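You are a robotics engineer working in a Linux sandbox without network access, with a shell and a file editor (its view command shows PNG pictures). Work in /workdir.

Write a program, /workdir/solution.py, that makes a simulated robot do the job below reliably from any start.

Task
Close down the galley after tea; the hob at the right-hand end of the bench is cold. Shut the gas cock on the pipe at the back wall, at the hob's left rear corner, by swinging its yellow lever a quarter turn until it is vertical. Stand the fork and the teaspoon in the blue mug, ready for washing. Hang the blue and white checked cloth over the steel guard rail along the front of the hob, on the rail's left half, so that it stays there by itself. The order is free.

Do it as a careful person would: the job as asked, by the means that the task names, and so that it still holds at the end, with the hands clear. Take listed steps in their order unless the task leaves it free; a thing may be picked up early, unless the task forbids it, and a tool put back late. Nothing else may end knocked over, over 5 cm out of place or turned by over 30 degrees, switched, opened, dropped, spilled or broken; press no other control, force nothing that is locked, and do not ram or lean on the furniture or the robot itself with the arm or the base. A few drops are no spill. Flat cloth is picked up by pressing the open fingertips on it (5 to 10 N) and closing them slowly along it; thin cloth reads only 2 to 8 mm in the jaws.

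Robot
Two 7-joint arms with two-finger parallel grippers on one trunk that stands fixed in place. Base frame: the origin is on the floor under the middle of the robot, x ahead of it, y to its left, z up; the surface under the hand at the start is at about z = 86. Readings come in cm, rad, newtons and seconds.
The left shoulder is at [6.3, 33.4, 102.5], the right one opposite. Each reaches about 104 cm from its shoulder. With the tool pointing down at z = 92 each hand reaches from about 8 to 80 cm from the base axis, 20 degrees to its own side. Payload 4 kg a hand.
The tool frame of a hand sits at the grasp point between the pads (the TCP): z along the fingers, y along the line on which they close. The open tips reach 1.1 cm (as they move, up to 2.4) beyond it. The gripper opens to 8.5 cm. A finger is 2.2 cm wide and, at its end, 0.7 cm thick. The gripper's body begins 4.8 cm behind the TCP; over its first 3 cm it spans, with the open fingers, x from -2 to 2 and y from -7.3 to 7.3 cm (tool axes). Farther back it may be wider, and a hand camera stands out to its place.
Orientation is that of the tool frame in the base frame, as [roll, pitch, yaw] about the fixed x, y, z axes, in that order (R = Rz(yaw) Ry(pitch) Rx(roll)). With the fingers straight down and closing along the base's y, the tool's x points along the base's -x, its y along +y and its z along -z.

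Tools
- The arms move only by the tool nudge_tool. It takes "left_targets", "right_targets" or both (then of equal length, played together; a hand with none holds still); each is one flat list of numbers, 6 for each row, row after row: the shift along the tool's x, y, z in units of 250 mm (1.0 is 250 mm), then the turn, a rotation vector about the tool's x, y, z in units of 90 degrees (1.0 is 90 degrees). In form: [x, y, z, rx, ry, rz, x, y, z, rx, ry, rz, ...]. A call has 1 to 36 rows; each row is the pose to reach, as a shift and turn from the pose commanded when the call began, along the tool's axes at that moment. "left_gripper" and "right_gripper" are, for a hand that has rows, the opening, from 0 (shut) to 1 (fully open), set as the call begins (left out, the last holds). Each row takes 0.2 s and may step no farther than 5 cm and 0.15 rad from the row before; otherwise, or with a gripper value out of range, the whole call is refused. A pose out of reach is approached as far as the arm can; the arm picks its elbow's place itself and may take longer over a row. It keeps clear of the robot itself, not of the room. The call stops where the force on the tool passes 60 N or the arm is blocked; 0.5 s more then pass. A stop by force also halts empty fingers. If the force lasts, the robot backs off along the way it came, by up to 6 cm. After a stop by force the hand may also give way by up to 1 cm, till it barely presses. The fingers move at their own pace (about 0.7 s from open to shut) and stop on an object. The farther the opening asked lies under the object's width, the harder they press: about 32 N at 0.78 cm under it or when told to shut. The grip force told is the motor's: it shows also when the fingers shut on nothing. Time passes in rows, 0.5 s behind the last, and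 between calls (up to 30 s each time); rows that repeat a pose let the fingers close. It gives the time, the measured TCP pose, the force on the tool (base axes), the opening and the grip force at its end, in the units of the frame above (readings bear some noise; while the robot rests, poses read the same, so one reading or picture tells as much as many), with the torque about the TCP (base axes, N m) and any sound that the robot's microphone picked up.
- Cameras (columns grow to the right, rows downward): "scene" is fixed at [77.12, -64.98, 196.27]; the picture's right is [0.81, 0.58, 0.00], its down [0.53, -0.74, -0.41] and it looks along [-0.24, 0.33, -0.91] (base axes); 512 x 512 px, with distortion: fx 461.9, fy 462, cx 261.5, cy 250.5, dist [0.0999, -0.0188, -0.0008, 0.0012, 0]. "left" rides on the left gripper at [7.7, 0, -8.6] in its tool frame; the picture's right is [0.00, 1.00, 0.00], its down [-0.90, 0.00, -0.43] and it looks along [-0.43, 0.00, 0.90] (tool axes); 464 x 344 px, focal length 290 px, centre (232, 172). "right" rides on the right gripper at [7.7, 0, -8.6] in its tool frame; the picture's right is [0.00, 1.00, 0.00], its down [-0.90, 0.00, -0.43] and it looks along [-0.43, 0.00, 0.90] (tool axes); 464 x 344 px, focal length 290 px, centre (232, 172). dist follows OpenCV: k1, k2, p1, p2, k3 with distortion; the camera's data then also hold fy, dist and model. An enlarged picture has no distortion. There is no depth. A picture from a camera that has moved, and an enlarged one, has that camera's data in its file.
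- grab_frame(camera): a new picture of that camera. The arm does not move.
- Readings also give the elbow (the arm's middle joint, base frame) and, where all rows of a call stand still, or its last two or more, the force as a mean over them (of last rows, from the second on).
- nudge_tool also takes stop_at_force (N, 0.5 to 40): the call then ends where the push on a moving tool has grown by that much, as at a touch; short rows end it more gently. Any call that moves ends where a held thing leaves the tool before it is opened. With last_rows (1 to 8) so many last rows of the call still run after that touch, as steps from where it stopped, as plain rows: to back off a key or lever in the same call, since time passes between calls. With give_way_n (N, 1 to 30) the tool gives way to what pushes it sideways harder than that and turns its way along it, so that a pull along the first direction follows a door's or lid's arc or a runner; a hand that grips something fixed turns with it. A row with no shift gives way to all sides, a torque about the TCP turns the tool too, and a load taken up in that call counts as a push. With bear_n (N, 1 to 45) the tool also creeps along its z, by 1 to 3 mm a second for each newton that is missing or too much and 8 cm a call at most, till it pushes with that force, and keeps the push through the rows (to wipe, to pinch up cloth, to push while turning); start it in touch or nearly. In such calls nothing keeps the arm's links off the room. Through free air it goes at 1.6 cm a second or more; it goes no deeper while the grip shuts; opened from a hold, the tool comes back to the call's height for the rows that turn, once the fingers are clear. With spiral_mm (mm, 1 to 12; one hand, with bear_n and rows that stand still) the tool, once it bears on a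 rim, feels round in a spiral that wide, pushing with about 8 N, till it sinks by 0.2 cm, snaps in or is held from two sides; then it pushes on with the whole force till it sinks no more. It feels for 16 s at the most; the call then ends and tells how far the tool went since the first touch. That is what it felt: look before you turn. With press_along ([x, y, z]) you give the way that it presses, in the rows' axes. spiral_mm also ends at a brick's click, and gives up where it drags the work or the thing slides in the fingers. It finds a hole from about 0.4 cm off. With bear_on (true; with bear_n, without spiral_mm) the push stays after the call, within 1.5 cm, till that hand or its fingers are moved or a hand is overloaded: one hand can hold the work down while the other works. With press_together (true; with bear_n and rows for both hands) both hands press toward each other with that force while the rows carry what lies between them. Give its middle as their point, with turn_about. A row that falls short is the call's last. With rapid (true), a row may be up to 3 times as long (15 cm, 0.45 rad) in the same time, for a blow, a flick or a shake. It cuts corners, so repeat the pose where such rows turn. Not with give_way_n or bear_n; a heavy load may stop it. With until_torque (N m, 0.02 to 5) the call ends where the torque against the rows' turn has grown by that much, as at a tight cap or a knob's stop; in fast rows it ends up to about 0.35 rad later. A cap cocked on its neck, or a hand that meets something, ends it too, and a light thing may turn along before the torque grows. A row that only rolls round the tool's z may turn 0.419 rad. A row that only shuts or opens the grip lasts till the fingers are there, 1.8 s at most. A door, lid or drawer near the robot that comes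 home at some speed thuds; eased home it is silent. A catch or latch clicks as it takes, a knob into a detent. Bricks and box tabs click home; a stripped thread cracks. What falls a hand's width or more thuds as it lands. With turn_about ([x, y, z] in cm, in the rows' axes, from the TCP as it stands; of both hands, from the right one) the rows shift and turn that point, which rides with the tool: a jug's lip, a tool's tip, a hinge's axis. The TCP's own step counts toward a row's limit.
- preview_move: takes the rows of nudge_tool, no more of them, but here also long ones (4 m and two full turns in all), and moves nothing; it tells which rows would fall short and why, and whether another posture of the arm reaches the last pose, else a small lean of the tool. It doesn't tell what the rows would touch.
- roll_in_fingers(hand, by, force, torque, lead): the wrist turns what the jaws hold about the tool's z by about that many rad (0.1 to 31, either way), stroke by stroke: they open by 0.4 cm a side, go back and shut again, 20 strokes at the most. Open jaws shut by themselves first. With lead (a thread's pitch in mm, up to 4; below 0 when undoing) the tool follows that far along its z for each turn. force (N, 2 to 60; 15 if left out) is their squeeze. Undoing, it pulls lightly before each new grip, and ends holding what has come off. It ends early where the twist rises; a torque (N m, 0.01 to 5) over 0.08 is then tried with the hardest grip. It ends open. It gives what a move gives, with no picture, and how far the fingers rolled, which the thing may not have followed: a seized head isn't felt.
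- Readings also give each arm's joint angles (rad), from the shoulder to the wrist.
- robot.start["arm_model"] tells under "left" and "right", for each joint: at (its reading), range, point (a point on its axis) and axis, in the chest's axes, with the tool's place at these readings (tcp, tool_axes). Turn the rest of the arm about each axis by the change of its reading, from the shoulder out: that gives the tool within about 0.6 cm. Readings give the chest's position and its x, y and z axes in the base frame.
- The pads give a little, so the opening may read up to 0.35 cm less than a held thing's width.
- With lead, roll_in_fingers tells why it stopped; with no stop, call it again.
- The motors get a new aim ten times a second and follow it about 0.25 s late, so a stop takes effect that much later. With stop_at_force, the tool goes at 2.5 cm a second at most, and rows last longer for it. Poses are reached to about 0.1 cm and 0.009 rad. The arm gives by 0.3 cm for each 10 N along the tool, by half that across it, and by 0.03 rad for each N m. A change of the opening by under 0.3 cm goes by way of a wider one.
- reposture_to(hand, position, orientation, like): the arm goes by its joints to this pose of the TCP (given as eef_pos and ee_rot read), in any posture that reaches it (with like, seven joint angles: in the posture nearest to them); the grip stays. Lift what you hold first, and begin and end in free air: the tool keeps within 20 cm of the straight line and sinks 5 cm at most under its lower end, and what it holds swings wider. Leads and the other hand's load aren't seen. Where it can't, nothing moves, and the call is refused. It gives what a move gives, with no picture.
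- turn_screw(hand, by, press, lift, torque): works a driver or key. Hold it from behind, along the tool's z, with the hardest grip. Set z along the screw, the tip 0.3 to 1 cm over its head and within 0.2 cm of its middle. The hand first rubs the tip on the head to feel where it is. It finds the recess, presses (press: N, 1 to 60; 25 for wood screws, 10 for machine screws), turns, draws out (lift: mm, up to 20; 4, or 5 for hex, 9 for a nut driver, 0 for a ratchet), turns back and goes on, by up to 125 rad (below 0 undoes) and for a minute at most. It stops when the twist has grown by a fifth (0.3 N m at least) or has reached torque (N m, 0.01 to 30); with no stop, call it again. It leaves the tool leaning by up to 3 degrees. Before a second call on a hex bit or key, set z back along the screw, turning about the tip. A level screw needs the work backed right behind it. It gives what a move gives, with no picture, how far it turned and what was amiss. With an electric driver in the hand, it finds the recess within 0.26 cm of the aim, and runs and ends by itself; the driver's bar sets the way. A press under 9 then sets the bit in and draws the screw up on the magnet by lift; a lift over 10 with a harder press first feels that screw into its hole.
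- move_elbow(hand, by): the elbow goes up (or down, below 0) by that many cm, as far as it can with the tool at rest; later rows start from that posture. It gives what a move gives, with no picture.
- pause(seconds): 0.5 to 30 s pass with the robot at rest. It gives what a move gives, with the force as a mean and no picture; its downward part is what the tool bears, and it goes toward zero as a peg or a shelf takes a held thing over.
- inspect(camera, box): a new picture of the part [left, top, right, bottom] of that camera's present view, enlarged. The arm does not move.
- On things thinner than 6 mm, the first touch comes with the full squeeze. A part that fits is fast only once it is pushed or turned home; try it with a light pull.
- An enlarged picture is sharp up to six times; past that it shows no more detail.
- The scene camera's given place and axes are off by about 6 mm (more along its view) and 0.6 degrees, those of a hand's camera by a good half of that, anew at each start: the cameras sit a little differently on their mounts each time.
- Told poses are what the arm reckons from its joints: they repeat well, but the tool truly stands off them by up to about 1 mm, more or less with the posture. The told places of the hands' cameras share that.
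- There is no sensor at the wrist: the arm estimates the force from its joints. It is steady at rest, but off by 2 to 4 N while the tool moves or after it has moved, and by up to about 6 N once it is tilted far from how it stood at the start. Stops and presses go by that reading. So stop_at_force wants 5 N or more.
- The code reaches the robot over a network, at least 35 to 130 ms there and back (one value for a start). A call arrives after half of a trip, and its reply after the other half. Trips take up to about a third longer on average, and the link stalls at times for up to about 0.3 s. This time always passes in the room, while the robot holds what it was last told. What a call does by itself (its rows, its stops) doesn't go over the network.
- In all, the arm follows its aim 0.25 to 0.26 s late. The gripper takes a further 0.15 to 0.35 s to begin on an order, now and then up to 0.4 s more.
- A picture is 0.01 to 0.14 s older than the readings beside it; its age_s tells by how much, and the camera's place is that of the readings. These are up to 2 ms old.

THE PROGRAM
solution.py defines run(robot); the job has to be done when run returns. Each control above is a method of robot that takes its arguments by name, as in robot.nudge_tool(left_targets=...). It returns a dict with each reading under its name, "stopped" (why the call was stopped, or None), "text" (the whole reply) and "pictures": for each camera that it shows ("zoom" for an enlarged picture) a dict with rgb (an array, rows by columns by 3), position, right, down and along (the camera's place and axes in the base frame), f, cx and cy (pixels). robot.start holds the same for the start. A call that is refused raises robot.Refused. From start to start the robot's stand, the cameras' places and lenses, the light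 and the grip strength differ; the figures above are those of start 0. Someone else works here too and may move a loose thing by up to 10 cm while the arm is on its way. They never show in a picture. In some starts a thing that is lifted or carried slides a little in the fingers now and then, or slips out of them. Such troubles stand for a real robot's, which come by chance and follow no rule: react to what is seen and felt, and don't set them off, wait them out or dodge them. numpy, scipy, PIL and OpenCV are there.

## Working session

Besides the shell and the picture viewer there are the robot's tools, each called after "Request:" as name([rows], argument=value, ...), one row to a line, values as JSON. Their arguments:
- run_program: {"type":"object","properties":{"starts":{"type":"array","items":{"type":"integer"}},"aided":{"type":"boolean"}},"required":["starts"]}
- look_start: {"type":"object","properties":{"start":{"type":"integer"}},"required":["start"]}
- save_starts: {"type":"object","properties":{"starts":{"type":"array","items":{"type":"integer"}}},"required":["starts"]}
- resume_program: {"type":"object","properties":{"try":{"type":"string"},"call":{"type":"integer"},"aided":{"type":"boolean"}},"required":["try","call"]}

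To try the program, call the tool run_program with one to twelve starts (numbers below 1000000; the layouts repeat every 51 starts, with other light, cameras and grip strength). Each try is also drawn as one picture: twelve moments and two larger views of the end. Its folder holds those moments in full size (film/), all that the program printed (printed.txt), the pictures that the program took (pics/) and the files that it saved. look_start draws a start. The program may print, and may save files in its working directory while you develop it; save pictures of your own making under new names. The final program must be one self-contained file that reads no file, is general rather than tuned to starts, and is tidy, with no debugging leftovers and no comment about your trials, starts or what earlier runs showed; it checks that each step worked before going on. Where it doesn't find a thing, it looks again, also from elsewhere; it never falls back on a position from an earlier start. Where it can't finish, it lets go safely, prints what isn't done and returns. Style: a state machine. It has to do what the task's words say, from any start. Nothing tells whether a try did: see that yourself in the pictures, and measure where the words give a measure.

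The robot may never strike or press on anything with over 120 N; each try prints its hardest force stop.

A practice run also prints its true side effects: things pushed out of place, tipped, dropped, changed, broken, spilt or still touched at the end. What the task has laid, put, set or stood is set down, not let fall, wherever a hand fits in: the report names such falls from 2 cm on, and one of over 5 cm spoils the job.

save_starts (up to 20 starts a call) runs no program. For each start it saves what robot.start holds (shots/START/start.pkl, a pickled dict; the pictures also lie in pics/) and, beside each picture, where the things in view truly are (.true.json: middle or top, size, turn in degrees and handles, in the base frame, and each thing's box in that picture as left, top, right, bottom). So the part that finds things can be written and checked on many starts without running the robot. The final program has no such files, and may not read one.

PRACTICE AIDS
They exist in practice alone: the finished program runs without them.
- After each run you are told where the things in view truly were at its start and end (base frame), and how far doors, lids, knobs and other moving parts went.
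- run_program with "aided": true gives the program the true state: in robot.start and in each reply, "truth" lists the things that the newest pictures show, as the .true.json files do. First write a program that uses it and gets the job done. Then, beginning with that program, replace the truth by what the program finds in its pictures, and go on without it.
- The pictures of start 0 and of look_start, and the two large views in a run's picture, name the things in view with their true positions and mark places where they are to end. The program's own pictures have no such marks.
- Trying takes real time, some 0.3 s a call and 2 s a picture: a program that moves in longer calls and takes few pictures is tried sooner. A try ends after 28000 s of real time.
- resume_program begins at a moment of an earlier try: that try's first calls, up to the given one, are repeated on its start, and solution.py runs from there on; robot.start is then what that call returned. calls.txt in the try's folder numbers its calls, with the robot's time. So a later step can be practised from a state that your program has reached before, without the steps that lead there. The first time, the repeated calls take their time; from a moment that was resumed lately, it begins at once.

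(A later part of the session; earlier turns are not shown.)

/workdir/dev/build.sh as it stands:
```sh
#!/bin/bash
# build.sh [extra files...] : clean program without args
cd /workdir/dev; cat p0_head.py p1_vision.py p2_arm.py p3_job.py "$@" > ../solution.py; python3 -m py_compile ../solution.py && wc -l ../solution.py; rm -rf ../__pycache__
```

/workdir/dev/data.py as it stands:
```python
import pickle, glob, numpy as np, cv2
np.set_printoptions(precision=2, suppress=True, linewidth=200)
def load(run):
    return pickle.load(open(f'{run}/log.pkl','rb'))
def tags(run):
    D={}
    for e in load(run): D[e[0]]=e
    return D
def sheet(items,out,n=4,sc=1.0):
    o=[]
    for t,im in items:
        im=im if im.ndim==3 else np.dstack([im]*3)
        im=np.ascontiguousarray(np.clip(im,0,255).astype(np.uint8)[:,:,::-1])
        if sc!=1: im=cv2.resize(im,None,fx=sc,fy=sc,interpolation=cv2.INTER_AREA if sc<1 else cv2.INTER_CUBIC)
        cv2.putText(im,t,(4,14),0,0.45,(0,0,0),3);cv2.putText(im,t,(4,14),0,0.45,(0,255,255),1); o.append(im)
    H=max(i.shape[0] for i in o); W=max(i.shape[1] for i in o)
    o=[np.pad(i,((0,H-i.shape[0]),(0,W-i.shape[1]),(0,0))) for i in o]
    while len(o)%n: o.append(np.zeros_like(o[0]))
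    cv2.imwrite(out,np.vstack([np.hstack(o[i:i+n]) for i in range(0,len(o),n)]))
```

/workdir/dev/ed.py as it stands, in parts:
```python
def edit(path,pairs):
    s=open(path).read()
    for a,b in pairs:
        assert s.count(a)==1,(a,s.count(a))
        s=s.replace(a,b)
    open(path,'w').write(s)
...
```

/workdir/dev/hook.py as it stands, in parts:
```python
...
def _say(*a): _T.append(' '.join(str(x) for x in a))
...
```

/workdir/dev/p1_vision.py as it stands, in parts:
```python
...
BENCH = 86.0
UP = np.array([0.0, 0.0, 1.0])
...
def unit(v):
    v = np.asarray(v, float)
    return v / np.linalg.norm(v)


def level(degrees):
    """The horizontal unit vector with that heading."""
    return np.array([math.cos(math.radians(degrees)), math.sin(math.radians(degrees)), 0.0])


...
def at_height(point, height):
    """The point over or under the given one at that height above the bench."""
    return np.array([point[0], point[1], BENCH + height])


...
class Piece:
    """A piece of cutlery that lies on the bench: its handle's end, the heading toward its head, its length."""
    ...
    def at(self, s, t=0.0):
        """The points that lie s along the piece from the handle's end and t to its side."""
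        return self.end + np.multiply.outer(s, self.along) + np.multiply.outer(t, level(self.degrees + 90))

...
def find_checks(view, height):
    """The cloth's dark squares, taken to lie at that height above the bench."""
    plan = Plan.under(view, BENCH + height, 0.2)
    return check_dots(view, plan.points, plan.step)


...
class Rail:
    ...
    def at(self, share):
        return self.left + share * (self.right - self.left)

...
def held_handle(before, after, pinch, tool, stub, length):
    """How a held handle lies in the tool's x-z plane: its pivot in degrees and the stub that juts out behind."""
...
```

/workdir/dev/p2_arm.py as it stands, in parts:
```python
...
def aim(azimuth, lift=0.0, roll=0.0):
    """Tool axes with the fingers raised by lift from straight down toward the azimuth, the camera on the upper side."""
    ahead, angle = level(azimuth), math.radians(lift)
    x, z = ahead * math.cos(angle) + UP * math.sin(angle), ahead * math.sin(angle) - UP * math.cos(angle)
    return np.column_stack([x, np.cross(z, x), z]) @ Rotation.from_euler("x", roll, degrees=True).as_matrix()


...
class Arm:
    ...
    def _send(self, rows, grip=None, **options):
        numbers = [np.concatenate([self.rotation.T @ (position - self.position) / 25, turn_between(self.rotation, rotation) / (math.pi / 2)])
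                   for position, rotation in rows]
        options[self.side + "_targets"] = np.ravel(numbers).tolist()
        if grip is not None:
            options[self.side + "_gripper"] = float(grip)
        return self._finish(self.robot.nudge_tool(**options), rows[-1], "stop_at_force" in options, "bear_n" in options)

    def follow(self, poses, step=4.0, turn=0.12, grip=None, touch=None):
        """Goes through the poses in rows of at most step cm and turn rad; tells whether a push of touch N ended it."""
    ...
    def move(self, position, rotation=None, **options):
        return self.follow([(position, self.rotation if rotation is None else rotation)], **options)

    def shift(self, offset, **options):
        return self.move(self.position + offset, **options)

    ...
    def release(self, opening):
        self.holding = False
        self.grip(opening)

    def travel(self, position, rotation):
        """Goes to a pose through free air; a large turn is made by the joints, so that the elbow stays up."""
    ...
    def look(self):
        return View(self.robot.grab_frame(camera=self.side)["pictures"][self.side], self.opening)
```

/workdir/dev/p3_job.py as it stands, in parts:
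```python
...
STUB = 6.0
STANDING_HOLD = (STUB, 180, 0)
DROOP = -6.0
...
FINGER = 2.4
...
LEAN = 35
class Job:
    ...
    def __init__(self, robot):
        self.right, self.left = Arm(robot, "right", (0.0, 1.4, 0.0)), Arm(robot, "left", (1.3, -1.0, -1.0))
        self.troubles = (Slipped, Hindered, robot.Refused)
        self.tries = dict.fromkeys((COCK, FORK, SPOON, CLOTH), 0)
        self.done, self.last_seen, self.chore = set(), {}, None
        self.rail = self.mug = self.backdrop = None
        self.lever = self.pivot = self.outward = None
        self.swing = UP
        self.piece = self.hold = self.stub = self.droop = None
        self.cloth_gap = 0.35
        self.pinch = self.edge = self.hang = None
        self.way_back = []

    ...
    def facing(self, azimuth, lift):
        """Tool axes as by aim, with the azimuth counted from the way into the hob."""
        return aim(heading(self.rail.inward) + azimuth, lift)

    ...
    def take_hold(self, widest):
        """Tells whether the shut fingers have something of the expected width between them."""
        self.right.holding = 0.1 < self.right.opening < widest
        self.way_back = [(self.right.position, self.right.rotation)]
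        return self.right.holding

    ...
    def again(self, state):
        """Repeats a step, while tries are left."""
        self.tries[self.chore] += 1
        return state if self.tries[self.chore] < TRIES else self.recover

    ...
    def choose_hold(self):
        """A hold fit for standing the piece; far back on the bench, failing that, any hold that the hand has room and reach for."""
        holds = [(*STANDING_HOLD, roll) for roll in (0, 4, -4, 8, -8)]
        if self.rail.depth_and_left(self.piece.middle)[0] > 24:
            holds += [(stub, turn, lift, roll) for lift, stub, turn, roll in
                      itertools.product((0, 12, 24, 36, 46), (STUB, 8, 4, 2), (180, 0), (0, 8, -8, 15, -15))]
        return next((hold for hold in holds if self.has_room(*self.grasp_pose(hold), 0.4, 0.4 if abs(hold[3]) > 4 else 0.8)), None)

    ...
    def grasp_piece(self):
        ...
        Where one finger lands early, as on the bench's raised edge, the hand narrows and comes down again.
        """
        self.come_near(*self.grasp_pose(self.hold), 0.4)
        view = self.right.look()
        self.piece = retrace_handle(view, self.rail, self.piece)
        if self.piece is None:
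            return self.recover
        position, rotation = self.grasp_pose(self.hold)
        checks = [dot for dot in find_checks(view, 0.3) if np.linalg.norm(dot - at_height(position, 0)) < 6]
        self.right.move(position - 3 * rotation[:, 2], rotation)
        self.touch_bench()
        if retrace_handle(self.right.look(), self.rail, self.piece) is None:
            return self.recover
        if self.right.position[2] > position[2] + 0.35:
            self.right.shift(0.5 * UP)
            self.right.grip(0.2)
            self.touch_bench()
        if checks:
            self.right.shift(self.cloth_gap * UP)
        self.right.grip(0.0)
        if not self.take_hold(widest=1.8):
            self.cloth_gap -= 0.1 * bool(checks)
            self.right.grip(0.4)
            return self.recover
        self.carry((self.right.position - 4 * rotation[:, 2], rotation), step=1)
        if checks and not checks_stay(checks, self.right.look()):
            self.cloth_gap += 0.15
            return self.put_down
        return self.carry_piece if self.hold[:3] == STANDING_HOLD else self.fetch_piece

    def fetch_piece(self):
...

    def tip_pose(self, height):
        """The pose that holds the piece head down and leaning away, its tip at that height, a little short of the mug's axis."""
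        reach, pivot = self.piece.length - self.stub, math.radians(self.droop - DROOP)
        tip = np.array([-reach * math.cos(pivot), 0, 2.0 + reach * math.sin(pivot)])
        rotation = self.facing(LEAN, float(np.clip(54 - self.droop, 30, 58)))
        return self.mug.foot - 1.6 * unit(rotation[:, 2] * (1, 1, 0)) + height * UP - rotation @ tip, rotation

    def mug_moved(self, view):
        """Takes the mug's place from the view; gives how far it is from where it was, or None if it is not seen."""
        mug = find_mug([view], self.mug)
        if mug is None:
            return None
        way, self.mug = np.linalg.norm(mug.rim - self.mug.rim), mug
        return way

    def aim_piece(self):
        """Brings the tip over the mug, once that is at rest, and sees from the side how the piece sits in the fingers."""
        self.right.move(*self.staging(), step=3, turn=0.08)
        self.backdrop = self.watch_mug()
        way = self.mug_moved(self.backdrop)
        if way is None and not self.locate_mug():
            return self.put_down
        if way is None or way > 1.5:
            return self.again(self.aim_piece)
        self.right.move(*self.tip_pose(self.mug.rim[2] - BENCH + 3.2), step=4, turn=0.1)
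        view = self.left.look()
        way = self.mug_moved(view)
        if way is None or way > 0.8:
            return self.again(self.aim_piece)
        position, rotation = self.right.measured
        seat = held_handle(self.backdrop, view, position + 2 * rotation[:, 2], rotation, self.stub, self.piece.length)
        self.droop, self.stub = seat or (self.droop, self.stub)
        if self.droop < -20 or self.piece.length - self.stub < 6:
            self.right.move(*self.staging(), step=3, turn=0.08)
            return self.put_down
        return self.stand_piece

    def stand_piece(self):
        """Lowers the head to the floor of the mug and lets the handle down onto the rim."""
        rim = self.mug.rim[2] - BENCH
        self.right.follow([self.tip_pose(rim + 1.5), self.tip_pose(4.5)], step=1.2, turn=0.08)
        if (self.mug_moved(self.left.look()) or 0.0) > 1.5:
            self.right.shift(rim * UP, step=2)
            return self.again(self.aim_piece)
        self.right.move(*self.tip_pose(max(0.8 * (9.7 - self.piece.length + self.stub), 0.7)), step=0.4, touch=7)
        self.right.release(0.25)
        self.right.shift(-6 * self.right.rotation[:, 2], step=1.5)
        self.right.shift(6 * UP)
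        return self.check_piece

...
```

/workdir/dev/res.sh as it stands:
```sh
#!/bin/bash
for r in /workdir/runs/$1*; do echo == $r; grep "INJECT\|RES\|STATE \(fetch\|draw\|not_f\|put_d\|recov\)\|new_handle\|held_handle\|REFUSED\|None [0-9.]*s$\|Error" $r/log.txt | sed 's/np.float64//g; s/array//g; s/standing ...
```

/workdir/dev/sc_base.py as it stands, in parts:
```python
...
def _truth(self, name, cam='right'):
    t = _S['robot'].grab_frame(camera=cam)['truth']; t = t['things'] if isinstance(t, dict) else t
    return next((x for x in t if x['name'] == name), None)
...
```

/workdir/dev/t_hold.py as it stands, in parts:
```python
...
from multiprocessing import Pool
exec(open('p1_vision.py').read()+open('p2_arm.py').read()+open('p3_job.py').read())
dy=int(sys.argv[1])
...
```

```bash
cd /workdir/dev; cat ed.py; cat t_hold.py; python3 - <<'EOF'
s=open('p3_job.py').read()
old=s[s.index('    def tip_pose(self, height):'):s.index('    def mug_moved(self, view):')]
new='''    def tip_pose(self, height):
        """The pose that holds the piece head down and leaning away, with its tip at that height.

        The tip passes the rim near the mug's axis and then draws back, so that the handle clears the far side.
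        """
        reach, pivot = self.piece.length - self.stub, math.radians(self.droop - DROOP)
        tip = np.array([-reach * math.cos(pivot), 0, 0.9 + reach * math.sin(pivot)])
        rotation = self.facing(LEAN, float(np.clip(52 - self.droop, 30, 66)))
        back = np.interp(height, (2.5, self.mug.rim[2] - BENCH - 0.5), (2.2, 0.6))
        return self.mug.foot - back * unit(rotation[:, 2] * (1, 1, 0)) + height * UP - rotation @ tip, rotation

    def seat(self, view):
        """How the piece sits in the fingers, seen from the side: its droop and its stub."""
        position, rotation = self.right.measured
        seen = held_handle(self.backdrop, view, position + 2 * rotation[:, 2], rotation, self.stub, self.piece.length)
        return seen or (self.droop, self.stub)

'''
s=s.replace(old,new)
s=s.replace('''        position, rotation = self.right.measured
        seat = held_handle(self.backdrop, view, position + 2 * rotation[:, 2], rotation, self.stub, self.piece.length)
        self.droop, self.stub = seat or (self.droop, self.stub)
''','''        self.droop, self.stub = self.seat(view)
''')
s=s.replace("self.tip_pose(self.mug.rim[2] - BENCH + 3.2)","self.tip_pose(self.mug.rim[2] - BENCH + 3.7)")
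old=s[s.index('        """Lowers the head to the floor of the mug'):s.index('        self.right.release(0.25)')]
new='''        """Lowers the head into the mug and, unless it caught on the rim, to the floor; then lets the handle down onto the rim."""
        rim = self.mug.rim[2] - BENCH
        self.right.follow([self.tip_pose(height) for height in (rim + 2, rim - 0.5, 4.5)], step=1.4, turn=0.08)
        view = self.left.look()
        if (self.mug_moved(view) or 0.0) > 1.5 or self.seat(view)[0] < self.droop - 9:
            self.right.shift(rim * UP, step=2)
            return self.again(self.aim_piece)
        self.right.move(*self.tip_pose(max(0.8 * (10.4 - self.piece.length + self.stub), 1.3)), step=0.4, touch=7)
'''
s=s.replace(old,new)
open('p3_job.py','w').write(s)
EOF
```

```text
def edit(path,pairs):
    s=open(path).read()
    for a,b in pairs:
        assert s.count(a)==1,(a,s.count(a))
        s=s.replace(a,b)
    open(path,'w').write(s)
def between(path,a,b):
    s=open(path).read(); i=s.index(a); return s[i:s.index(b,i)]
from data import *
import time,sys
from multiprocessing import Pool
exec(open('p1_vision.py').read()+open('p2_arm.py').read()+open('p3_job.py').read())
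dy=int(sys.argv[1])
class R: start=pickle.load(open('../shots/0/start.pkl','rb')); Refused=KeyError
J=Job(R); J.rail=Rail(np.array([38.1,-36.4+dy,94]),np.array([38.1,-84+dy,94])); J.mug=Mug(np.array([84,-24+dy,93.6]),4.4)
def f(a):
    x,y,d=a; L=14
    J.piece=p=Piece(at_height(np.array([x,y+dy,0])-level(d)*L/2,.8),d,L)
    pts=p.at(np.linspace(0,L,15))
    if np.linalg.norm(pts[:,:2]-J.mug.rim[:2],axis=1).min()<4.8 or pts[:,1].min()<-35.5+dy: return ' ',0
    t=time.time(); h=J.choose_hold(); hov=J.right.reaches(*J.hover_pose())
    return ('x' if h is None else '.' if h[:3]==STANDING_HOLD else str(h[2]//12)) if hov else 'H', time.time()-t
xs=range(56,93,4); ys=range(-8,-33,-4); ds=range(0,360,45)
with Pool(8) as p: out=p.map(f,[(x,y,d) for x in xs for y in ys for d in ds])
print('   ',*['%-8d'%y for y in ys]); it=iter(out)
for x in xs: print(x,'',*[''.join(next(it)[0] for d in ds) for y in ys])
print(max(o[1] for o in out), J.right.kinematics.limits)
```

```bash
cd /workdir/dev; python3 - <<'EOF'
from ed import *
edit('p3_job.py',[('''            holds += [(stub, turn, lift, roll) for lift, stub, turn, roll in
                      itertools.product((0, 12, 24, 36, 46), (STUB, 8, 4, 2), (180, 0), (0, 8, -8, 15, -15))]
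''','''            stubs = (STUB, self.piece.length - 5.5, 4, self.piece.length - 2.5)
            holds += [(stub, turn, lift, roll) for roll, stub, lift, turn in
                      itertools.product((0, 8, -8, 15, -15), stubs, (0, 12, 24, 36, 46), (180, 0))]
''')])
s=open('t_hold.py').read()
s=s.replace("L=14","L=float(sys.argv[2])").replace("else str(h[2]//12)) if hov","else ('F' if abs(h[3])>8 else 'r' if h[3] else 'h' if h[0]>L-3 else 'o')) if hov").replace("Pool(8)","Pool(2)").replace("range(56,93,4)","range(68,93,4)").replace("range(-8,-33,-4)","range(-8,-33,-3)")
open('t_hold.py','w').write(s)
EOF
time python3 t_hold.py 5 14 | head -9; time python3 t_hold.py 5 19.3 | head -9
```

```text
    -8       -11      -14      -17      -20      -23      -26      -29      -32     
68  oo..oo.. ....oo.. ....oo.. ....o... ........ ........ ........ .. ... . x   x   
72  oooooooo oooooooo oo..oo.. oo..oo.. o...oo.. o...oo.. o...o... r. or. . x   x   
76  oorroorr ooroooro ooroooro oor oor   or  or   oro oro   ro  ro r  or  o x   x   
80  oorroorr oorroorr ohroooro or  oh    x   r                     r  rr  x x   x   
84  ooFrooFr ooFrooFr or ror r rx rhx r                            x   x    x   x   
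88  orxForxF orxForxF oxxrhxxr x  rx  r    x   x                   xx  xx   x   x   
92  oFxxorxx oxxxoxxx rxxFrxxF x xFx xx   xx  xx  xxx xxx  xx  xx  xx  xx   x   x   
3.221395492553711 [[-3.05  3.05]
    -8       -11      -14      -17      -20      -23      -26      -29      -32     
68  ....ooo. ....oo.. ....oo.. ....oo.. ....oo.. ....o... .. .o. . .   r    x   x   
72  oooooooo oo.oooo. o..oooo. ...ooo..  ..o o..  ... o..  . . o . .   r    x   x   
76  oorroorr ooroooro oor oor  oor oor   or  or   oro or.    o   . r   r    x   x   
80  oorroorr oorroorr oo  oo   oo  oh    o   h                     r   r    x   x   
84  ooFrooFr oo roo r or ror r ox rox r                            r   r    x   x   
88  orxForxF orxForxF o  ro  r F  rr  r    r   r                   x   x    x   x   
92  oFxxorxx oxxxoFxx r xFh xF x xFx xF   xr  xx  xxx xxx  x   x   x   x    x   x   
3.1494288444519043 [[-3.05  3.05]
real	1m26.926s
user	2m38.871s
sys	0m0.100s

real	1m21.904s
user	2m17.784s
sys	0m0.114s
```

```bash
cd /workdir; awk '/RES hold \(2, 0, 12, 0\)/{n++} n==2' runs/025_start38/log.txt | cut -c1-170 | head -24; grep -n "RES hold (6.0, 180, 12, -15)" runs/025_start38/log.txt | head -2;  awk '/RES hold \(6.0, 180, 12, -15\)/{n++} n==1' runs/025_start38/log.txt | cut -c1-170 | head -18
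```

```text
RES hold (2, 0, 12, 0) true ([81.0, -12.0, 86.8], -160.0, 176)
STATE grasp_piece t 634.5 call 382 
   nudge r [73.97, -14.14, 105.08] o 8.49 F [-0.3, 0.8, 0.7] el 127.68  
   nudge r [75.18, -13.75, 99.36] o 3.4 F [-0.7, 1.0, 0.4] el 126.91  
   nudge r [76.56, -13.34, 92.45] o 3.4 F [0.6, 2.3, -0.1] el 124.81 {'stop_at_force': 10} 
  pic 105 right
     retrace_handle (array([ 75.01, -13.91]), np.float64(17.9)) 0.0s
     find_checks (4, array([ 78.38, -17.27]), array([ 84.58, -13.67])) 0.0s
   nudge r [76.84, -13.32, 91.49] o 3.4 F [1.2, 2.1, 0.0] el 124.4  
   nudge r [77.43, -13.07, 88.49] o 3.4 F [0.5, 1.9, -0.2] el 122.9 {'stop_at_force': 7} stopped in row 11 (right hand): TOUCH
  pic 106 right
     retrace_handle (array([ 74.98, -13.81]), np.float64(17.9)) 0.0s
   nudge r [77.43, -13.08, 88.48] o 3.4 F [-0.5, 1.6, 2.2] el 123.0  
   nudge r [77.47, -13.06, 88.54] o 2.83 F [0.8, 1.9, 3.3] el 123.1  
   nudge r [77.45, -13.09, 88.55] o 3.45 F [1.0, 1.5, -1.3] el 123.1  
STATE recover t 651.3 call 392 
   nudge r [76.44, -13.45, 93.12] o 3.45 F [0.1, 2.9, -0.6] el 125.31  
   nudge r [76.29, -13.43, 103.67] o 3.4 F [-0.1, 1.5, -1.1] el 121.09  
STATE choose t 654.4 call 394 
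STATE find_piece t 654.4 call 394 standing the teaspoon in the mug
   nudge l [61.61, 22.31, 116.73] o 8.51 F [0.4, 0.4, 0.8] el 140.3  
   nudge r [76.27, -13.44, 103.66] o 8.51 F [-0.3, 1.6, -1.1] el 121.09  
   nudge r [64.31, -19.7, 116.01] o 8.51 F [-1.2, 1.8, -0.2] el 143.52  
  pic 107 right
111:RES hold (6.0, 180, 12, -15) true ([79.6, -14.3, 87.1], -112.0, 0)
144:RES hold (6.0, 180, 12, -15) true ([80.0, -14.5, 87.1], -115.0, 0)
RES hold (6.0, 180, 12, -15) true ([79.6, -14.3, 87.1], -112.0, 0)
STATE grasp_piece t 129.1 call 69 
   repos r [75.71, -11.38, 104.64] o 8.51 F [0.5, -0.5, 1.1] el 130.31  
   nudge r [77.56, -10.84, 98.91] o 3.45 F [0.3, 1.3, 0.1] el 128.1  
   nudge r [79.74, -10.25, 92.21] o 3.45 F [-0.1, 0.0, 0.1] el 124.61 {'stop_at_force': 10} 
  pic 19 right
     retrace_handle (array([83.44, -5.03]), np.float64(248.1)) 0.0s
     find_checks (1, array([ 79.95, -14.64]), array([ 79.95, -14.64])) 0.0s
   nudge r [79.89, -10.15, 91.23] o 3.45 F [0.1, -0.5, -0.1] el 124.2  
   nudge r [80.74, -9.9, 88.96] o 3.47 F [-1.3, -0.6, 0.6] el 122.48 {'stop_at_force': 7} stopped in row 9 (right hand): TOUCH
  pic 20 right
     retrace_handle (array([83.44, -5.03]), np.float64(248.1)) 0.0s
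   nudge r [80.64, -9.85, 89.48] o 3.45 F [-0.5, -0.4, -0.1] el 122.8  
   nudge r [80.7, -9.94, 89.48] o 1.63 F [-0.2, 0.0, 0.3] el 122.69  
   nudge r [81.03, -9.78, 88.82] o 1.63 F [0.6, 0.3, 0.7] el 122.0 {'stop_at_force': 7} stopped in row 5 (right hand): TOUCH
   nudge r [80.96, -9.81, 89.15] o 1.63 F [1.4, 0.3, 0.4] el 122.21  
   nudge r [80.95, -9.81, 89.14] o 0.0 F [1.2, -0.2, 0.0] el 122.21  
   nudge r [80.95, -9.81, 89.14] o 3.4 F [1.1, 0.0, -0.3] el 122.21  
```

```bash
cd /workdir/dev; python3 - <<'EOF'
from ed import *
edit('p3_job.py',[('''            stubs = (STUB, self.piece.length - 5.5, 4, self.piece.length - 2.5)
''','''            stubs = np.roll((STUB, self.piece.length - 5.5, 4, 2.5), -self.misses)
'''),
('''        self.cloth_gap = 0.35
''','''        self.misses, self.cloth_gap = 0, 0.35
'''),
('''        checks = [dot for dot in find_checks(view, 0.3) if np.linalg.norm(dot - at_height(position, 0)) < 6]
''','''        checks = [dot for dot in find_checks(view, 0.3) if math.dist(dot[:2], position[:2]) < 6 and math.dist(dot, self.mug.foot) > 12]
'''),
('''        if not self.take_hold(widest=1.8):
            self.cloth_gap -= 0.1 * bool(checks)
''','''        to_stand = self.hold[:3] == STANDING_HOLD
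        if not self.take_hold(widest=1.8 if to_stand else 3.2):
            self.misses += 1
            self.cloth_gap -= 0.1 * bool(checks)
'''),
('''        return self.carry_piece if self.hold[:3] == STANDING_HOLD else self.fetch_piece
''','''        return self.carry_piece if to_stand else self.fetch_piece
''')])
EOF
./build.sh hook.py sc_base.py sc5.py
```

```text
1452 ../solution.py
```

Request:
run_program(starts=[38,34], aided=true)

```text
start 38: the program ran to its end; ended at 658 s after 414 calls; force stops 0; side effects: spoon was dropped, not set down; picture: runs/027_start38/film.png
truly, at the start (base frame, cm): gas cock middle [94.4, -39.8, 105.0], turned to 90.0 degrees (shut 0.0, open 90.0); fork middle [63.0, -15.0, 87.1], turned -90.0 degrees; mug blue top [84.0, -19.0, 86.4], turned -90.0 degrees; teaspoon middle [31.0, -40.0, 86.7], turned -90.0 degrees; dish cloth middle [40.0, -12.9, 86.2], its own corners [[28.4, -0.9, 86.3], [28.2, -24.6, 86.1], [51.9, -24.3, 86.1], [51.9, -2.0, 86.1]], 97% lying open; cereal bowl middle [62.0, 8.5, 89.4], turned -90.0 degrees
truly, at the end (base frame, cm): gas cock middle [94.4, -39.8, 105.0], turned to 90.0 degrees (shut 0.0, open 90.0); fork middle [87.4, -17.9, 93.7], turned -153.0 degrees; mug blue top [84.6, -19.4, 86.4], turned -91.0 degrees; teaspoon middle [84.1, -13.5, 86.7], turned -149.0 degrees; dish cloth middle [40.0, -12.9, 86.2], its own corners [[28.4, -0.9, 86.3], [28.2, -24.6, 86.1], [51.9, -24.3, 86.1], [51.9, -2.0, 86.1]], 98% lying open; galley light switch middle [96.4, -19.7, 122.8], turned to 0.0 degrees (shut 0.0, open 40.0); water pump switch middle [96.4, -10.3, 121.2], turned to 40.0 degrees (shut 0.0, open 40.0); enamel mug middle [84.5, -20.9, 90.0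], turned -91.0 degrees; cereal bowl middle [62.0, 8.5, 89.4], turned -90.0 degrees; kitchen scale middle [63.0, 32.0, 86.9], turned -90.0 degrees; lid middle [94.0, 21.5, 107.0], turned -90.0 degrees; spray bottle middle [93.0, 1.0, 99.5], turned -70.0 degrees; dial middle [94.1, -9.6, 90.8], turned to 0.0 degrees (shut 0.0, open 355.0); flask cup middle [94.0, 12.0, 109.2], turned -90.0 degrees; funnel middle [81.5, 12.0, 92.2], turned -90.0 degrees; kitchen timer middle [94.1, -9.6, 87.7], turned -89.0 degrees
truly, parts that move: gas cock turns from 0 (shut) to 90 (open) degrees: 90 at the start, 90 to 90 on the way, 90 at the end; kitchen scale tare button slides from 0 (shut) to 2 (open) mm: -0 at the start, -0 to -0 on the way, -0 at the end; dial turns from 0 (shut) to 355 (open) degrees: 0 at the start, 0 to 0 on the way, 0 at the end; spray bottle trigger turns from 0 (shut) to 20 (open) degrees: -0 at the start, -0 to -0 on the way, -0 at the end; water pump switch turns from 0 (shut) to 40 (open) degrees: 40 at the start, 40 to 40 on the way, 40 at the end; galley light switch turns from 0 (shut) to 40 (open) degrees: 0 at the start, 0 to 0 on the way, 0 at the end
Trouble while standing the fork in the mug: injected
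Trouble while standing the fork in the mug: the thing slipped out of the fingers
Trouble while standing the fork in the mug: injected
Trouble while standing the teaspoon in the mug: injected
Trouble while standing the teaspoon in the mug: the thing slipped out of the fingers
Trouble while standing the teaspoon in the mug: injected
Trouble while standing the teaspoon in the mug: the thing slipped out of the fingers
Trouble while standing the teaspoon in the mug: injected
Trouble while standing the teaspoon in the mug: stopped in row 2 (right hand): the held thing left the tool; the commanded pose is now the measured one
Done: shutting the gas cock
Done: standing the fork in the mug
Not done: standing the teaspoon in the mug
Done: hanging the cloth over the rail

start 34: the program ran to its end; ended at 723 s after 393 calls; force stops 0; side effects: none; picture: runs/027_start34/film.png
truly, at the start (base frame, cm): gas cock middle [94.4, -34.8, 105.0], turned to 90.0 degrees (shut 0.0, open 90.0); fork middle [63.0, -10.0, 87.1], turned -90.0 degrees; mug blue top [84.0, -14.0, 86.4], turned -90.0 degrees; teaspoon middle [31.0, -35.0, 86.7], turned -90.0 degrees; dish cloth middle [40.0, -7.9, 86.2], its own corners [[28.4, 4.1, 86.3], [28.2, -19.6, 86.1], [51.9, -19.3, 86.1], [51.9, 3.0, 86.1]], 97% lying open; cereal bowl middle [62.0, 13.5, 89.4], turned -90.0 degrees; kitchen scale tare button middle [54.4, 31.5, 87.9], slid to -0.0 (shut 0.0, open 0.2)
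truly, at the end (base frame, cm): gas cock middle [94.4, -34.8, 105.0], turned to 90.0 degrees (shut 0.0, open 90.0); fork middle [90.7, -13.1, 93.7], turned -161.0 degrees; mug blue top [87.7, -14.3, 86.4], turned -95.0 degrees; teaspoon middle [88.7, -13.5, 91.7], turned -148.0 degrees; dish cloth middle [40.0, -7.9, 86.2], its own corners [[28.4, 4.1, 86.3], [28.2, -19.6, 86.1], [51.9, -19.3, 86.1], [51.9, 3.0, 86.1]], 97% lying open; galley light switch middle [96.4, -14.7, 122.8], turned to 0.0 degrees (shut 0.0, open 40.0); kitchen scale tare button middle [54.4, 31.5, 87.9], slid to -0.0 (shut 0.0, open 0.2); water pump switch middle [96.4, -5.3, 121.2], turned to 40.0 degrees (shut 0.0, open 40.0); cereal bowl middle [62.0, 13.5, 89.4], turned -90.0 degrees; kitchen scale middle [63.0, 37.0, 86.9], turned -90.0 degrees; lid middle [94.0, 26.5, 107.0], turned -90.0 degrees; flask cup middle [94.0, 17.0, 109.2], turned -90.0 degrees; enamel mug middle [87.6, -15.8, 90.0], turned -95.0 degrees; funnel middle [81.5, 17.0, 92.2], turned -90.0 degrees; spray bottle trigger middle [91.7, 9.4, 108.5], turned to -0.0 degrees (shut 0.0, open 20.0); measuring jug middle [43.0, 48.5, 93.2], turned -90.0 degrees
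truly, parts that move: gas cock turns from 0 (shut) to 90 (open) degrees: 90 at the start, 90 to 90 on the way, 90 at the end; kitchen scale tare button slides from 0 (shut) to 2 (open) mm: -0 at the start, -0 to -0 on the way, -0 at the end; dial turns from 0 (shut) to 355 (open) degrees: 0 at the start, 0 to 0.5 on the way, 0.5 at the end; spray bottle trigger turns from 0 (shut) to 20 (open) degrees: -0 at the start, -0 to -0 on the way, -0 at the end; water pump switch turns from 0 (shut) to 40 (open) degrees: 40 at the start, 40 to 40 on the way, 40 at the end; galley light switch turns from 0 (shut) to 40 (open) degrees: 0 at the start, 0 to 0 on the way, 0 at the end
Trouble while standing the fork in the mug: injected
Trouble while standing the fork in the mug: injected
Trouble while standing the teaspoon in the mug: injected
Trouble while standing the teaspoon in the mug: injected
Trouble while standing the teaspoon in the mug: injected
Done: shutting the gas cock
Done: standing the fork in the mug
Done: standing the teaspoon in the mug
Done: hanging the cloth over the rail
```

```bash
cd /workdir; dev/res.sh 027; grep -n "find_mug\|STATE \(grasp\|stand\|draw\|fetch\|aim\)\|INJ" runs/027_start34/log.txt | sed 's/np.float64//g; s/array//g; s/, radius.*//' | cut -c1-110
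```

```text
== /workdir/runs/027_start34
RES hold (6.0, 180, 0, 0) true ([63.0, -10.0, 87.1], -90.0, 0); retrace_handle None;recover;RES hold (6.0, 180, 0, -8) true ([70.2, -5.7, 87.1], -83.0, 0);
INJ DROP fork 0.12 at [ 59.04 -10.19 104.52];recover; new_handle 0.01;RES hold ((6.0), 180, 24, 0) true ([75.4, -8.3, 86.2], -112.0, 175);fetch_piece;put_down;recover;RES hold (6.0, 180, 0, 0) true ([60.4, -10.4, 86.2], -111.0, 175);
INJ DROP fork 0.4 at [ 70.43 -10.67 106.09];recover; new_handle 0.02;RES hold ((2.5), 180, 24, -15) true ([80.6, -10.9, 87.1], -118.0, 0);recover;RES hold None true ([80.8, -11.0, 87.1], -120.0, 0);draw_piece;RES hold ((2.5), 180, 24, -8) true ([81.5, -8.6, 87.1], -121.0, 0);fetch_piece;put_down;recover;RES hold (6.0, 180, 0, 0) true ([61.4, -9.0, 87.1], -123.0, 0); held_handle (-5.0, 6.30); held_handle (-4.0, 6.60); new_handle 0.25;RES hold (6.0, 180, 0, -4) true ([31.0, -35.0, 86.7], -90.0, 0);
INJ DROP teaspoon 0.18 at [ 62.55 -10.77 104.09];recover; new_handle 0.04;RES hold ((8.40), 180, 24, 0) true ([79.7, -6.9, 86.8], -141.0, 176);fetch_piece;put_down;recover;RES hold (6.0, 180, 0, 0) true ([60.4, -10.6, 86.8], -143.0, 176);
INJ DROP teaspoon 0.47 at [ 70.17 -11.63 104.02];recover; new_handle 0.07;RES hold ((4.0), 180, 24, -15) true ([83.8, -7.4, 86.7], -129.0, 0);fetch_piece;put_down;recover;RES hold (6.0, 180, 0, 0) true ([60.7, -10.5, 86.7], -133.0, 0);
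INJ DROP teaspoon 0.61 at [ 74.05 -12.16 104.23];recover; new_handle 0.05;RES hold ((2.5), 180, 46, 0) true ([84.8, -3.1, 86.7], -116.0, 13);fetch_piece;put_down;recover;RES hold (6.0, 180, 0, 0) true ([60.5, -10.0, 86.7], -118.0, 13); held_handle (-7.0, 5.90); held_handle (7.0, 6.40); new_handle 0.27;
== /workdir/runs/027_start38
RES hold (6.0, 180, 0, 0) true ([63.0, -15.0, 87.1], -90.0, 0);
INJ DROP fork 0.29 at [ 66.6 -15.54 105.7 ];recover; new_handle 0.02;RES hold ((6.0), 180, 24, 0) true ([73.6, -14.0, 87.1], -145.0, 0);fetch_piece;put_down;recover;RES hold (6.0, 180, 0, 0) true ([59.7, -15.9, 87.1], -146.0, 0);recover;RES hold (6.0, 180, 0, 0) true ([61.3, -15.2, 87.1], -147.0, 0);
INJ DROP fork 0.47 at [ 70.43 -15.69 106.33];recover; new_handle 0.02;RES hold ((6.0), 180, 24, -15) true ([83.6, -11.5, 87.1], -149.0, 0);fetch_piece;put_down;recover;RES hold (6.0, 180, 0, 0) true ([59.7, -16.0, 87.1], -155.0, 0); held_handle (2.0, 5.70); held_handle (-1.0, 5.70); new_handle 0.20;RES hold (6.0, 180, 0, -4) true ([31.0, -40.0, 86.7], -90.0, 0);
INJ DROP teaspoon 0.29 at [ 63.17 -15.86 104.07];recover; new_handle 0.10;RES hold ((4.0), 180, 24, -15) true ([85.3, -11.3, 86.7], -145.0, 0);recover;RES hold ((4.0), 180, 24, -15) true ([85.2, -11.2, 86.7], -148.0, 18);fetch_piece;put_down;recover;RES hold (6.0, 180, 0, 0) true ([60.0, -16.1, 86.7], -151.0, 18);recover;RES hold (6.0, 180, 0, 0) true ([60.6, -16.0, 86.7], -153.0, 5);
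INJ DROP teaspoon 0.32 at [ 67.11 -16.28 104.09];recover; new_handle 0.15;RES hold ((8.29), 180, 24, -8) true ([80.2, -11.1, 86.8], -138.0, 176);fetch_piece;recover;RES hold (6.0, 180, 0, 0) true ([59.6, -16.2, 86.8], -162.0, 176);
INJ DROP teaspoon 0.53 at [ 73.07 -17.12 104.02];recover; new_handle 0.06;RES hold ((2.5), 180, 24, -15) true ([83.9, -13.1, 86.7], -144.0, 0);recover;RES hold ((2.5), 180, 24, -15) true ([83.9, -13.2, 86.7], -146.0, 5);recover;RES hold None true ([84.1, -13.5, 86.7], -149.0, 0);draw_piece;not_found;
16:STATE grasp_piece t 44.3 call 9 
38:STATE grasp_piece t 66.1 call 22 
54:STATE aim_piece t 89.8 call 33 
58:     find_mug Mug(rim=([ 84.63, -14.31,  93.5 ])
60:INJECT DROP standing the fork in the mug 0.12 at [ 59.04 -10.19 104.52]
83:STATE grasp_piece t 112.9 call 50 
96:STATE fetch_piece t 131.6 call 59 
117:STATE grasp_piece t 156.0 call 71 
133:STATE aim_piece t 174.4 call 82 
137:     find_mug Mug(rim=([ 84.84, -14.57,  93.5 ])
139:INJECT DROP standing the fork in the mug 0.4 at [ 70.43 -10.67 106.09]
171:STATE grasp_piece t 207.7 call 105 
200:STATE draw_piece t 239.4 call 123 
214:STATE grasp_piece t 270.4 call 133 
227:STATE fetch_piece t 288.1 call 142 
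248:STATE grasp_piece t 309.1 call 154 
264:STATE aim_piece t 330.9 call 165 
268:     find_mug Mug(rim=([ 85.4 , -14.66,  93.5 ])
271:     find_mug Mug(rim=([ 85.47, -14.67,  93.5 ])
273:STATE stand_piece t 336.4 call 170 
276:     find_mug Mug(rim=([ 85.64, -14.75,  93.5 ])
304:STATE grasp_piece t 367.6 call 189 
322:STATE aim_piece t 388.3 call 202 
326:     find_mug Mug(rim=([ 85.66, -14.84,  93.5 ])
328:INJECT DROP standing the teaspoon in the mug 0.18 at [ 62.55 -10.77 104.09]
369:STATE grasp_piece t 443.8 call 231 
382:STATE fetch_piece t 460.1 call 240 
403:STATE grasp_piece t 481.5 call 252 
419:STATE aim_piece t 499.8 call 263 
423:     find_mug Mug(rim=([ 86.63, -15.06,  93.5 ])
425:INJECT DROP standing the teaspoon in the mug 0.47 at [ 70.17 -11.63 104.02]
457:STATE grasp_piece t 533.1 call 286 
470:STATE fetch_piece t 551.4 call 295 
491:STATE grasp_piece t 574.4 call 307 
507:STATE aim_piece t 592.3 call 318 
511:     find_mug Mug(rim=([ 86.74, -15.44,  93.5 ])
513:INJECT DROP standing the teaspoon in the mug 0.61 at [ 74.05 -12.16 104.23]
548:STATE grasp_piece t 629.6 call 343 
561:STATE fetch_piece t 649.8 call 352 
582:STATE grasp_piece t 676.8 call 364 
598:STATE aim_piece t 696.1 call 375 
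602:     find_mug Mug(rim=([ 87.71, -14.9 ,  93.5 ])
605:     find_mug Mug(rim=([ 87.8 , -14.94,  93.5 ])
607:STATE stand_piece t 702.3 call 380 
610:     find_mug Mug(rim=([ 87.93, -14.99,  93.5 ])
```

```bash
cd /workdir/dev; cp p3_job.py p3_fetch_backup.py; cat > sc6.py <<'EOF'
# press-drag experiment
def _FIRST(self):
    r = self.right
    self.left.travel(np.array([45, 28, BENCH + 32]), aim(0, 20))
    def true(name, near):
        r.travel(at_height(near, 22) - np.array([6, 0, 0]), aim(0, 10)); t = _truth(self, name)
        L = 19.5 if name == 'fork' else 14
        return Piece(at_height(t['centre'], 0) - level(t['yaw']) * L / 2, t['yaw'], L), t
    near = np.array([63, -20 + self.dy, 0.])
    for s, az, lift, d, F in ((6, 0, 0, (8, 0), 7), (6, 0, 24, (-8, 0), 7), (13.5, 0, 36, (5, 3), 7), (17, 20, 36, (-5, -3), 7), (3, 60, 24, (5, 3), 5), (9, -20, 46, (-5, -3), 5), (9, 90, 12, (5, 0), 10)):
        p, t = true('fork', near)
        R = aim(az, lift); pos = at_height(p.at(s), 0) - R @ (-1.1 * bool(lift), 0, FINGER)
        r.move(pos + 5 * UP, R, grip=0.0); r.move(pos + 2 * UP)
        r.shift(-2.6 * UP, step=0.4, touch=7); h = r.position[2] - pos[2]
        way = np.array([*d, 0.]); n = 10
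        try: r._send([(r.position + way * k / n, r.rotation) for k in range(1, n + 1)], bear_n=F, press_along=(R.T @ -UP).tolist())
        except self.troubles as e: _say('RES trouble', e)
        h2 = r.position[2] - pos[2]; moved = r.position - pos
        r.shift(6 * UP)
        q, t2 = true('fork', p.middle + way); near = q.middle
        _say('RES', (s, az, lift, d, F), 'touch h %.2f -> %.2f' % (h, h2), 'hand', moved[:2], 'piece', (q.at(s) - p.at(s))[:2], 'turn', t2['yaw'] - t['yaw'], 'tilt', t2['tilt'])
    return None
EOF
./build.sh hook.py sc_base.py sc6.py
```

```text
1450 ../solution.py
```

Request:
run_program(starts=[3], aided=true)

```text
start 3: the program ran to its end; ended at 110 s after 64 calls; force stops 0; side effects: none; picture: runs/028_start3/film.png
truly, at the start (base frame, cm): gas cock middle [94.4, -44.8, 105.0], turned to 90.0 degrees (shut 0.0, open 90.0); fork middle [63.0, -20.0, 87.1], turned -90.0 degrees; mug blue top [84.0, -24.0, 86.4], turned -90.0 degrees; teaspoon middle [31.0, -45.0, 86.7], turned -90.0 degrees; dish cloth middle [40.0, -17.9, 86.2], its own corners [[28.4, -5.9, 86.3], [28.2, -29.6, 86.1], [51.9, -29.3, 86.1], [51.9, -7.0, 86.1]], 97% lying open; cereal bowl middle [62.0, 3.5, 89.4], turned -90.0 degrees
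truly, at the end (base frame, cm): gas cock middle [94.4, -44.8, 105.0], turned to 90.0 degrees (shut 0.0, open 90.0); fork middle [68.6, -15.9, 87.1], turned -114.0 degrees; mug blue top [84.0, -24.0, 86.4], turned -90.0 degrees; teaspoon middle [31.0, -45.0, 86.7], turned -90.0 degrees; dish cloth middle [40.0, -17.9, 86.2], its own corners [[28.4, -5.9, 86.3], [28.2, -29.6, 86.1], [51.9, -29.3, 86.1], [51.9, -7.0, 86.1]], 97% lying open; cereal bowl middle [62.0, 3.5, 89.4], turned -90.0 degrees; measuring jug middle [43.0, 38.5, 93.2], turned -90.0 degrees; enamel mug middle [84.0, -25.5, 90.0], turned -90.0 degrees; kitchen scale tare button middle [54.4, 21.5, 87.9], slid to -0.0 (shut 0.0, open 0.2); spray bottle trigger middle [91.7, -0.6, 108.5], turned to -0.0 degrees (shut 0.0, open 20.0); spray bottle middle [93.0, -4.0, 99.5], turned -70.0 degrees; funnel middle [81.5, 7.0, 92.2], turned -90.0 degrees; dial middle [94.0, -14.5, 90.8], turned to 0.0 degrees (shut 0.0, open 355.0); kitchen scale middle [63.0, 27.0, 86.9], turned -90.0 degrees; water pump switch middle [96.4, -15.3, 121.2], turned to 40.0 degrees (shut 0.0, open 40.0); kitchen timer middle [94.0, -14.5, 87.7], turned -90.0 degrees
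truly, parts that move: gas cock turns from 0 (shut) to 90 (open) degrees: 90 at the start, 90 to 90 on the way, 90 at the end; kitchen scale tare button slides from 0 (shut) to 2 (open) mm: -0 at the start, -0 to -0 on the way, -0 at the end; spray bottle trigger turns from 0 (shut) to 20 (open) degrees: -0 at the start, -0 to -0 on the way, -0 at the end; dial turns from 0 (shut) to 355 (open) degrees: 0 at the start, 0 to 0 on the way, 0 at the end; water pump switch turns from 0 (shut) to 40 (open) degrees: 40 at the start, 40 to 40 on the way, 40 at the end; galley light switch turns from 0 (shut) to 40 (open) degrees: 0 at the start, 0 to 0 on the way, 0 at the end
```

```bash
cd /workdir; grep "RES\|bear\|Error\|REF" runs/028*/log.txt | cut -c1-200
```

```text
   nudge r [70.93, -16.12, 88.38] o 0.0 F [-3.5, 0.9, 6.8] el 124.19 {'bear_n': 7} 
RES (6, 0, 0, (8, 0), 7) touch h -0.01 -> -0.02 hand [7.93 0.13] piece [11.2   3.93] turn -22.0 tilt 0
   nudge r [66.64, -12.41, 89.33] o 0.0 F [3.2, -0.9, 6.2] el 135.41 {'bear_n': 7} 
RES (6, 0, 24, (-8, 0), 7) touch h 0.71 -> 0.69 hand [-7.59 -0.09] piece [-8.21  0.01] turn 5.0 tilt 0
   nudge r [68.03, -16.55, 89.34] o 0.0 F [-2.2, -1.0, 8.7] el 136.49 {'bear_n': 7} 
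RES (13.5, 0, 36, (5, 3), 7) touch h 0.81 -> 0.75 hand [4.75 2.94] piece [4.9 2.9] turn 0.0 tilt 0
   nudge r [62.25, -23.03, 88.83] o 0.0 F [0.2, 1.1, 5.9] el 138.72 {'bear_n': 7} 
RES (17, 20, 36, (-5, -3), 7) touch h 0.29 -> 0.24 hand [-4.94 -2.92] piece [-5.22 -2.96] turn -1.0 tilt 0
   nudge r [71.78, -6.6, 88.94] o 0.0 F [-1.2, -1.0, 5.1] el 127.69 {'bear_n': 5} 
RES (3, 60, 24, (5, 3), 5) touch h 0.38 -> 0.30 hand [4.98 2.96] piece [4.43 2.68] turn -3.0 tilt 0
   nudge r [63.22, -15.05, 89.48] o 0.0 F [1.6, 1.0, 4.5] el 131.8 {'bear_n': 5} 
RES (9, -20, 46, (-5, -3), 5) touch h 1.02 -> 1.02 hand [-4.94 -2.88] piece [-4.91 -2.8 ] turn 1.0 tilt 0
   nudge r [69.25, -14.74, 89.52] o 0.0 F [-2.1, -1.1, 10.4] el 126.7 {'bear_n': 10} 
RES (9, 90, 12, (5, 0), 10) touch h 0.99 -> 0.94 hand [ 5.09 -0.02] piece [4.75 0.08] turn -4.0 tilt 0
```

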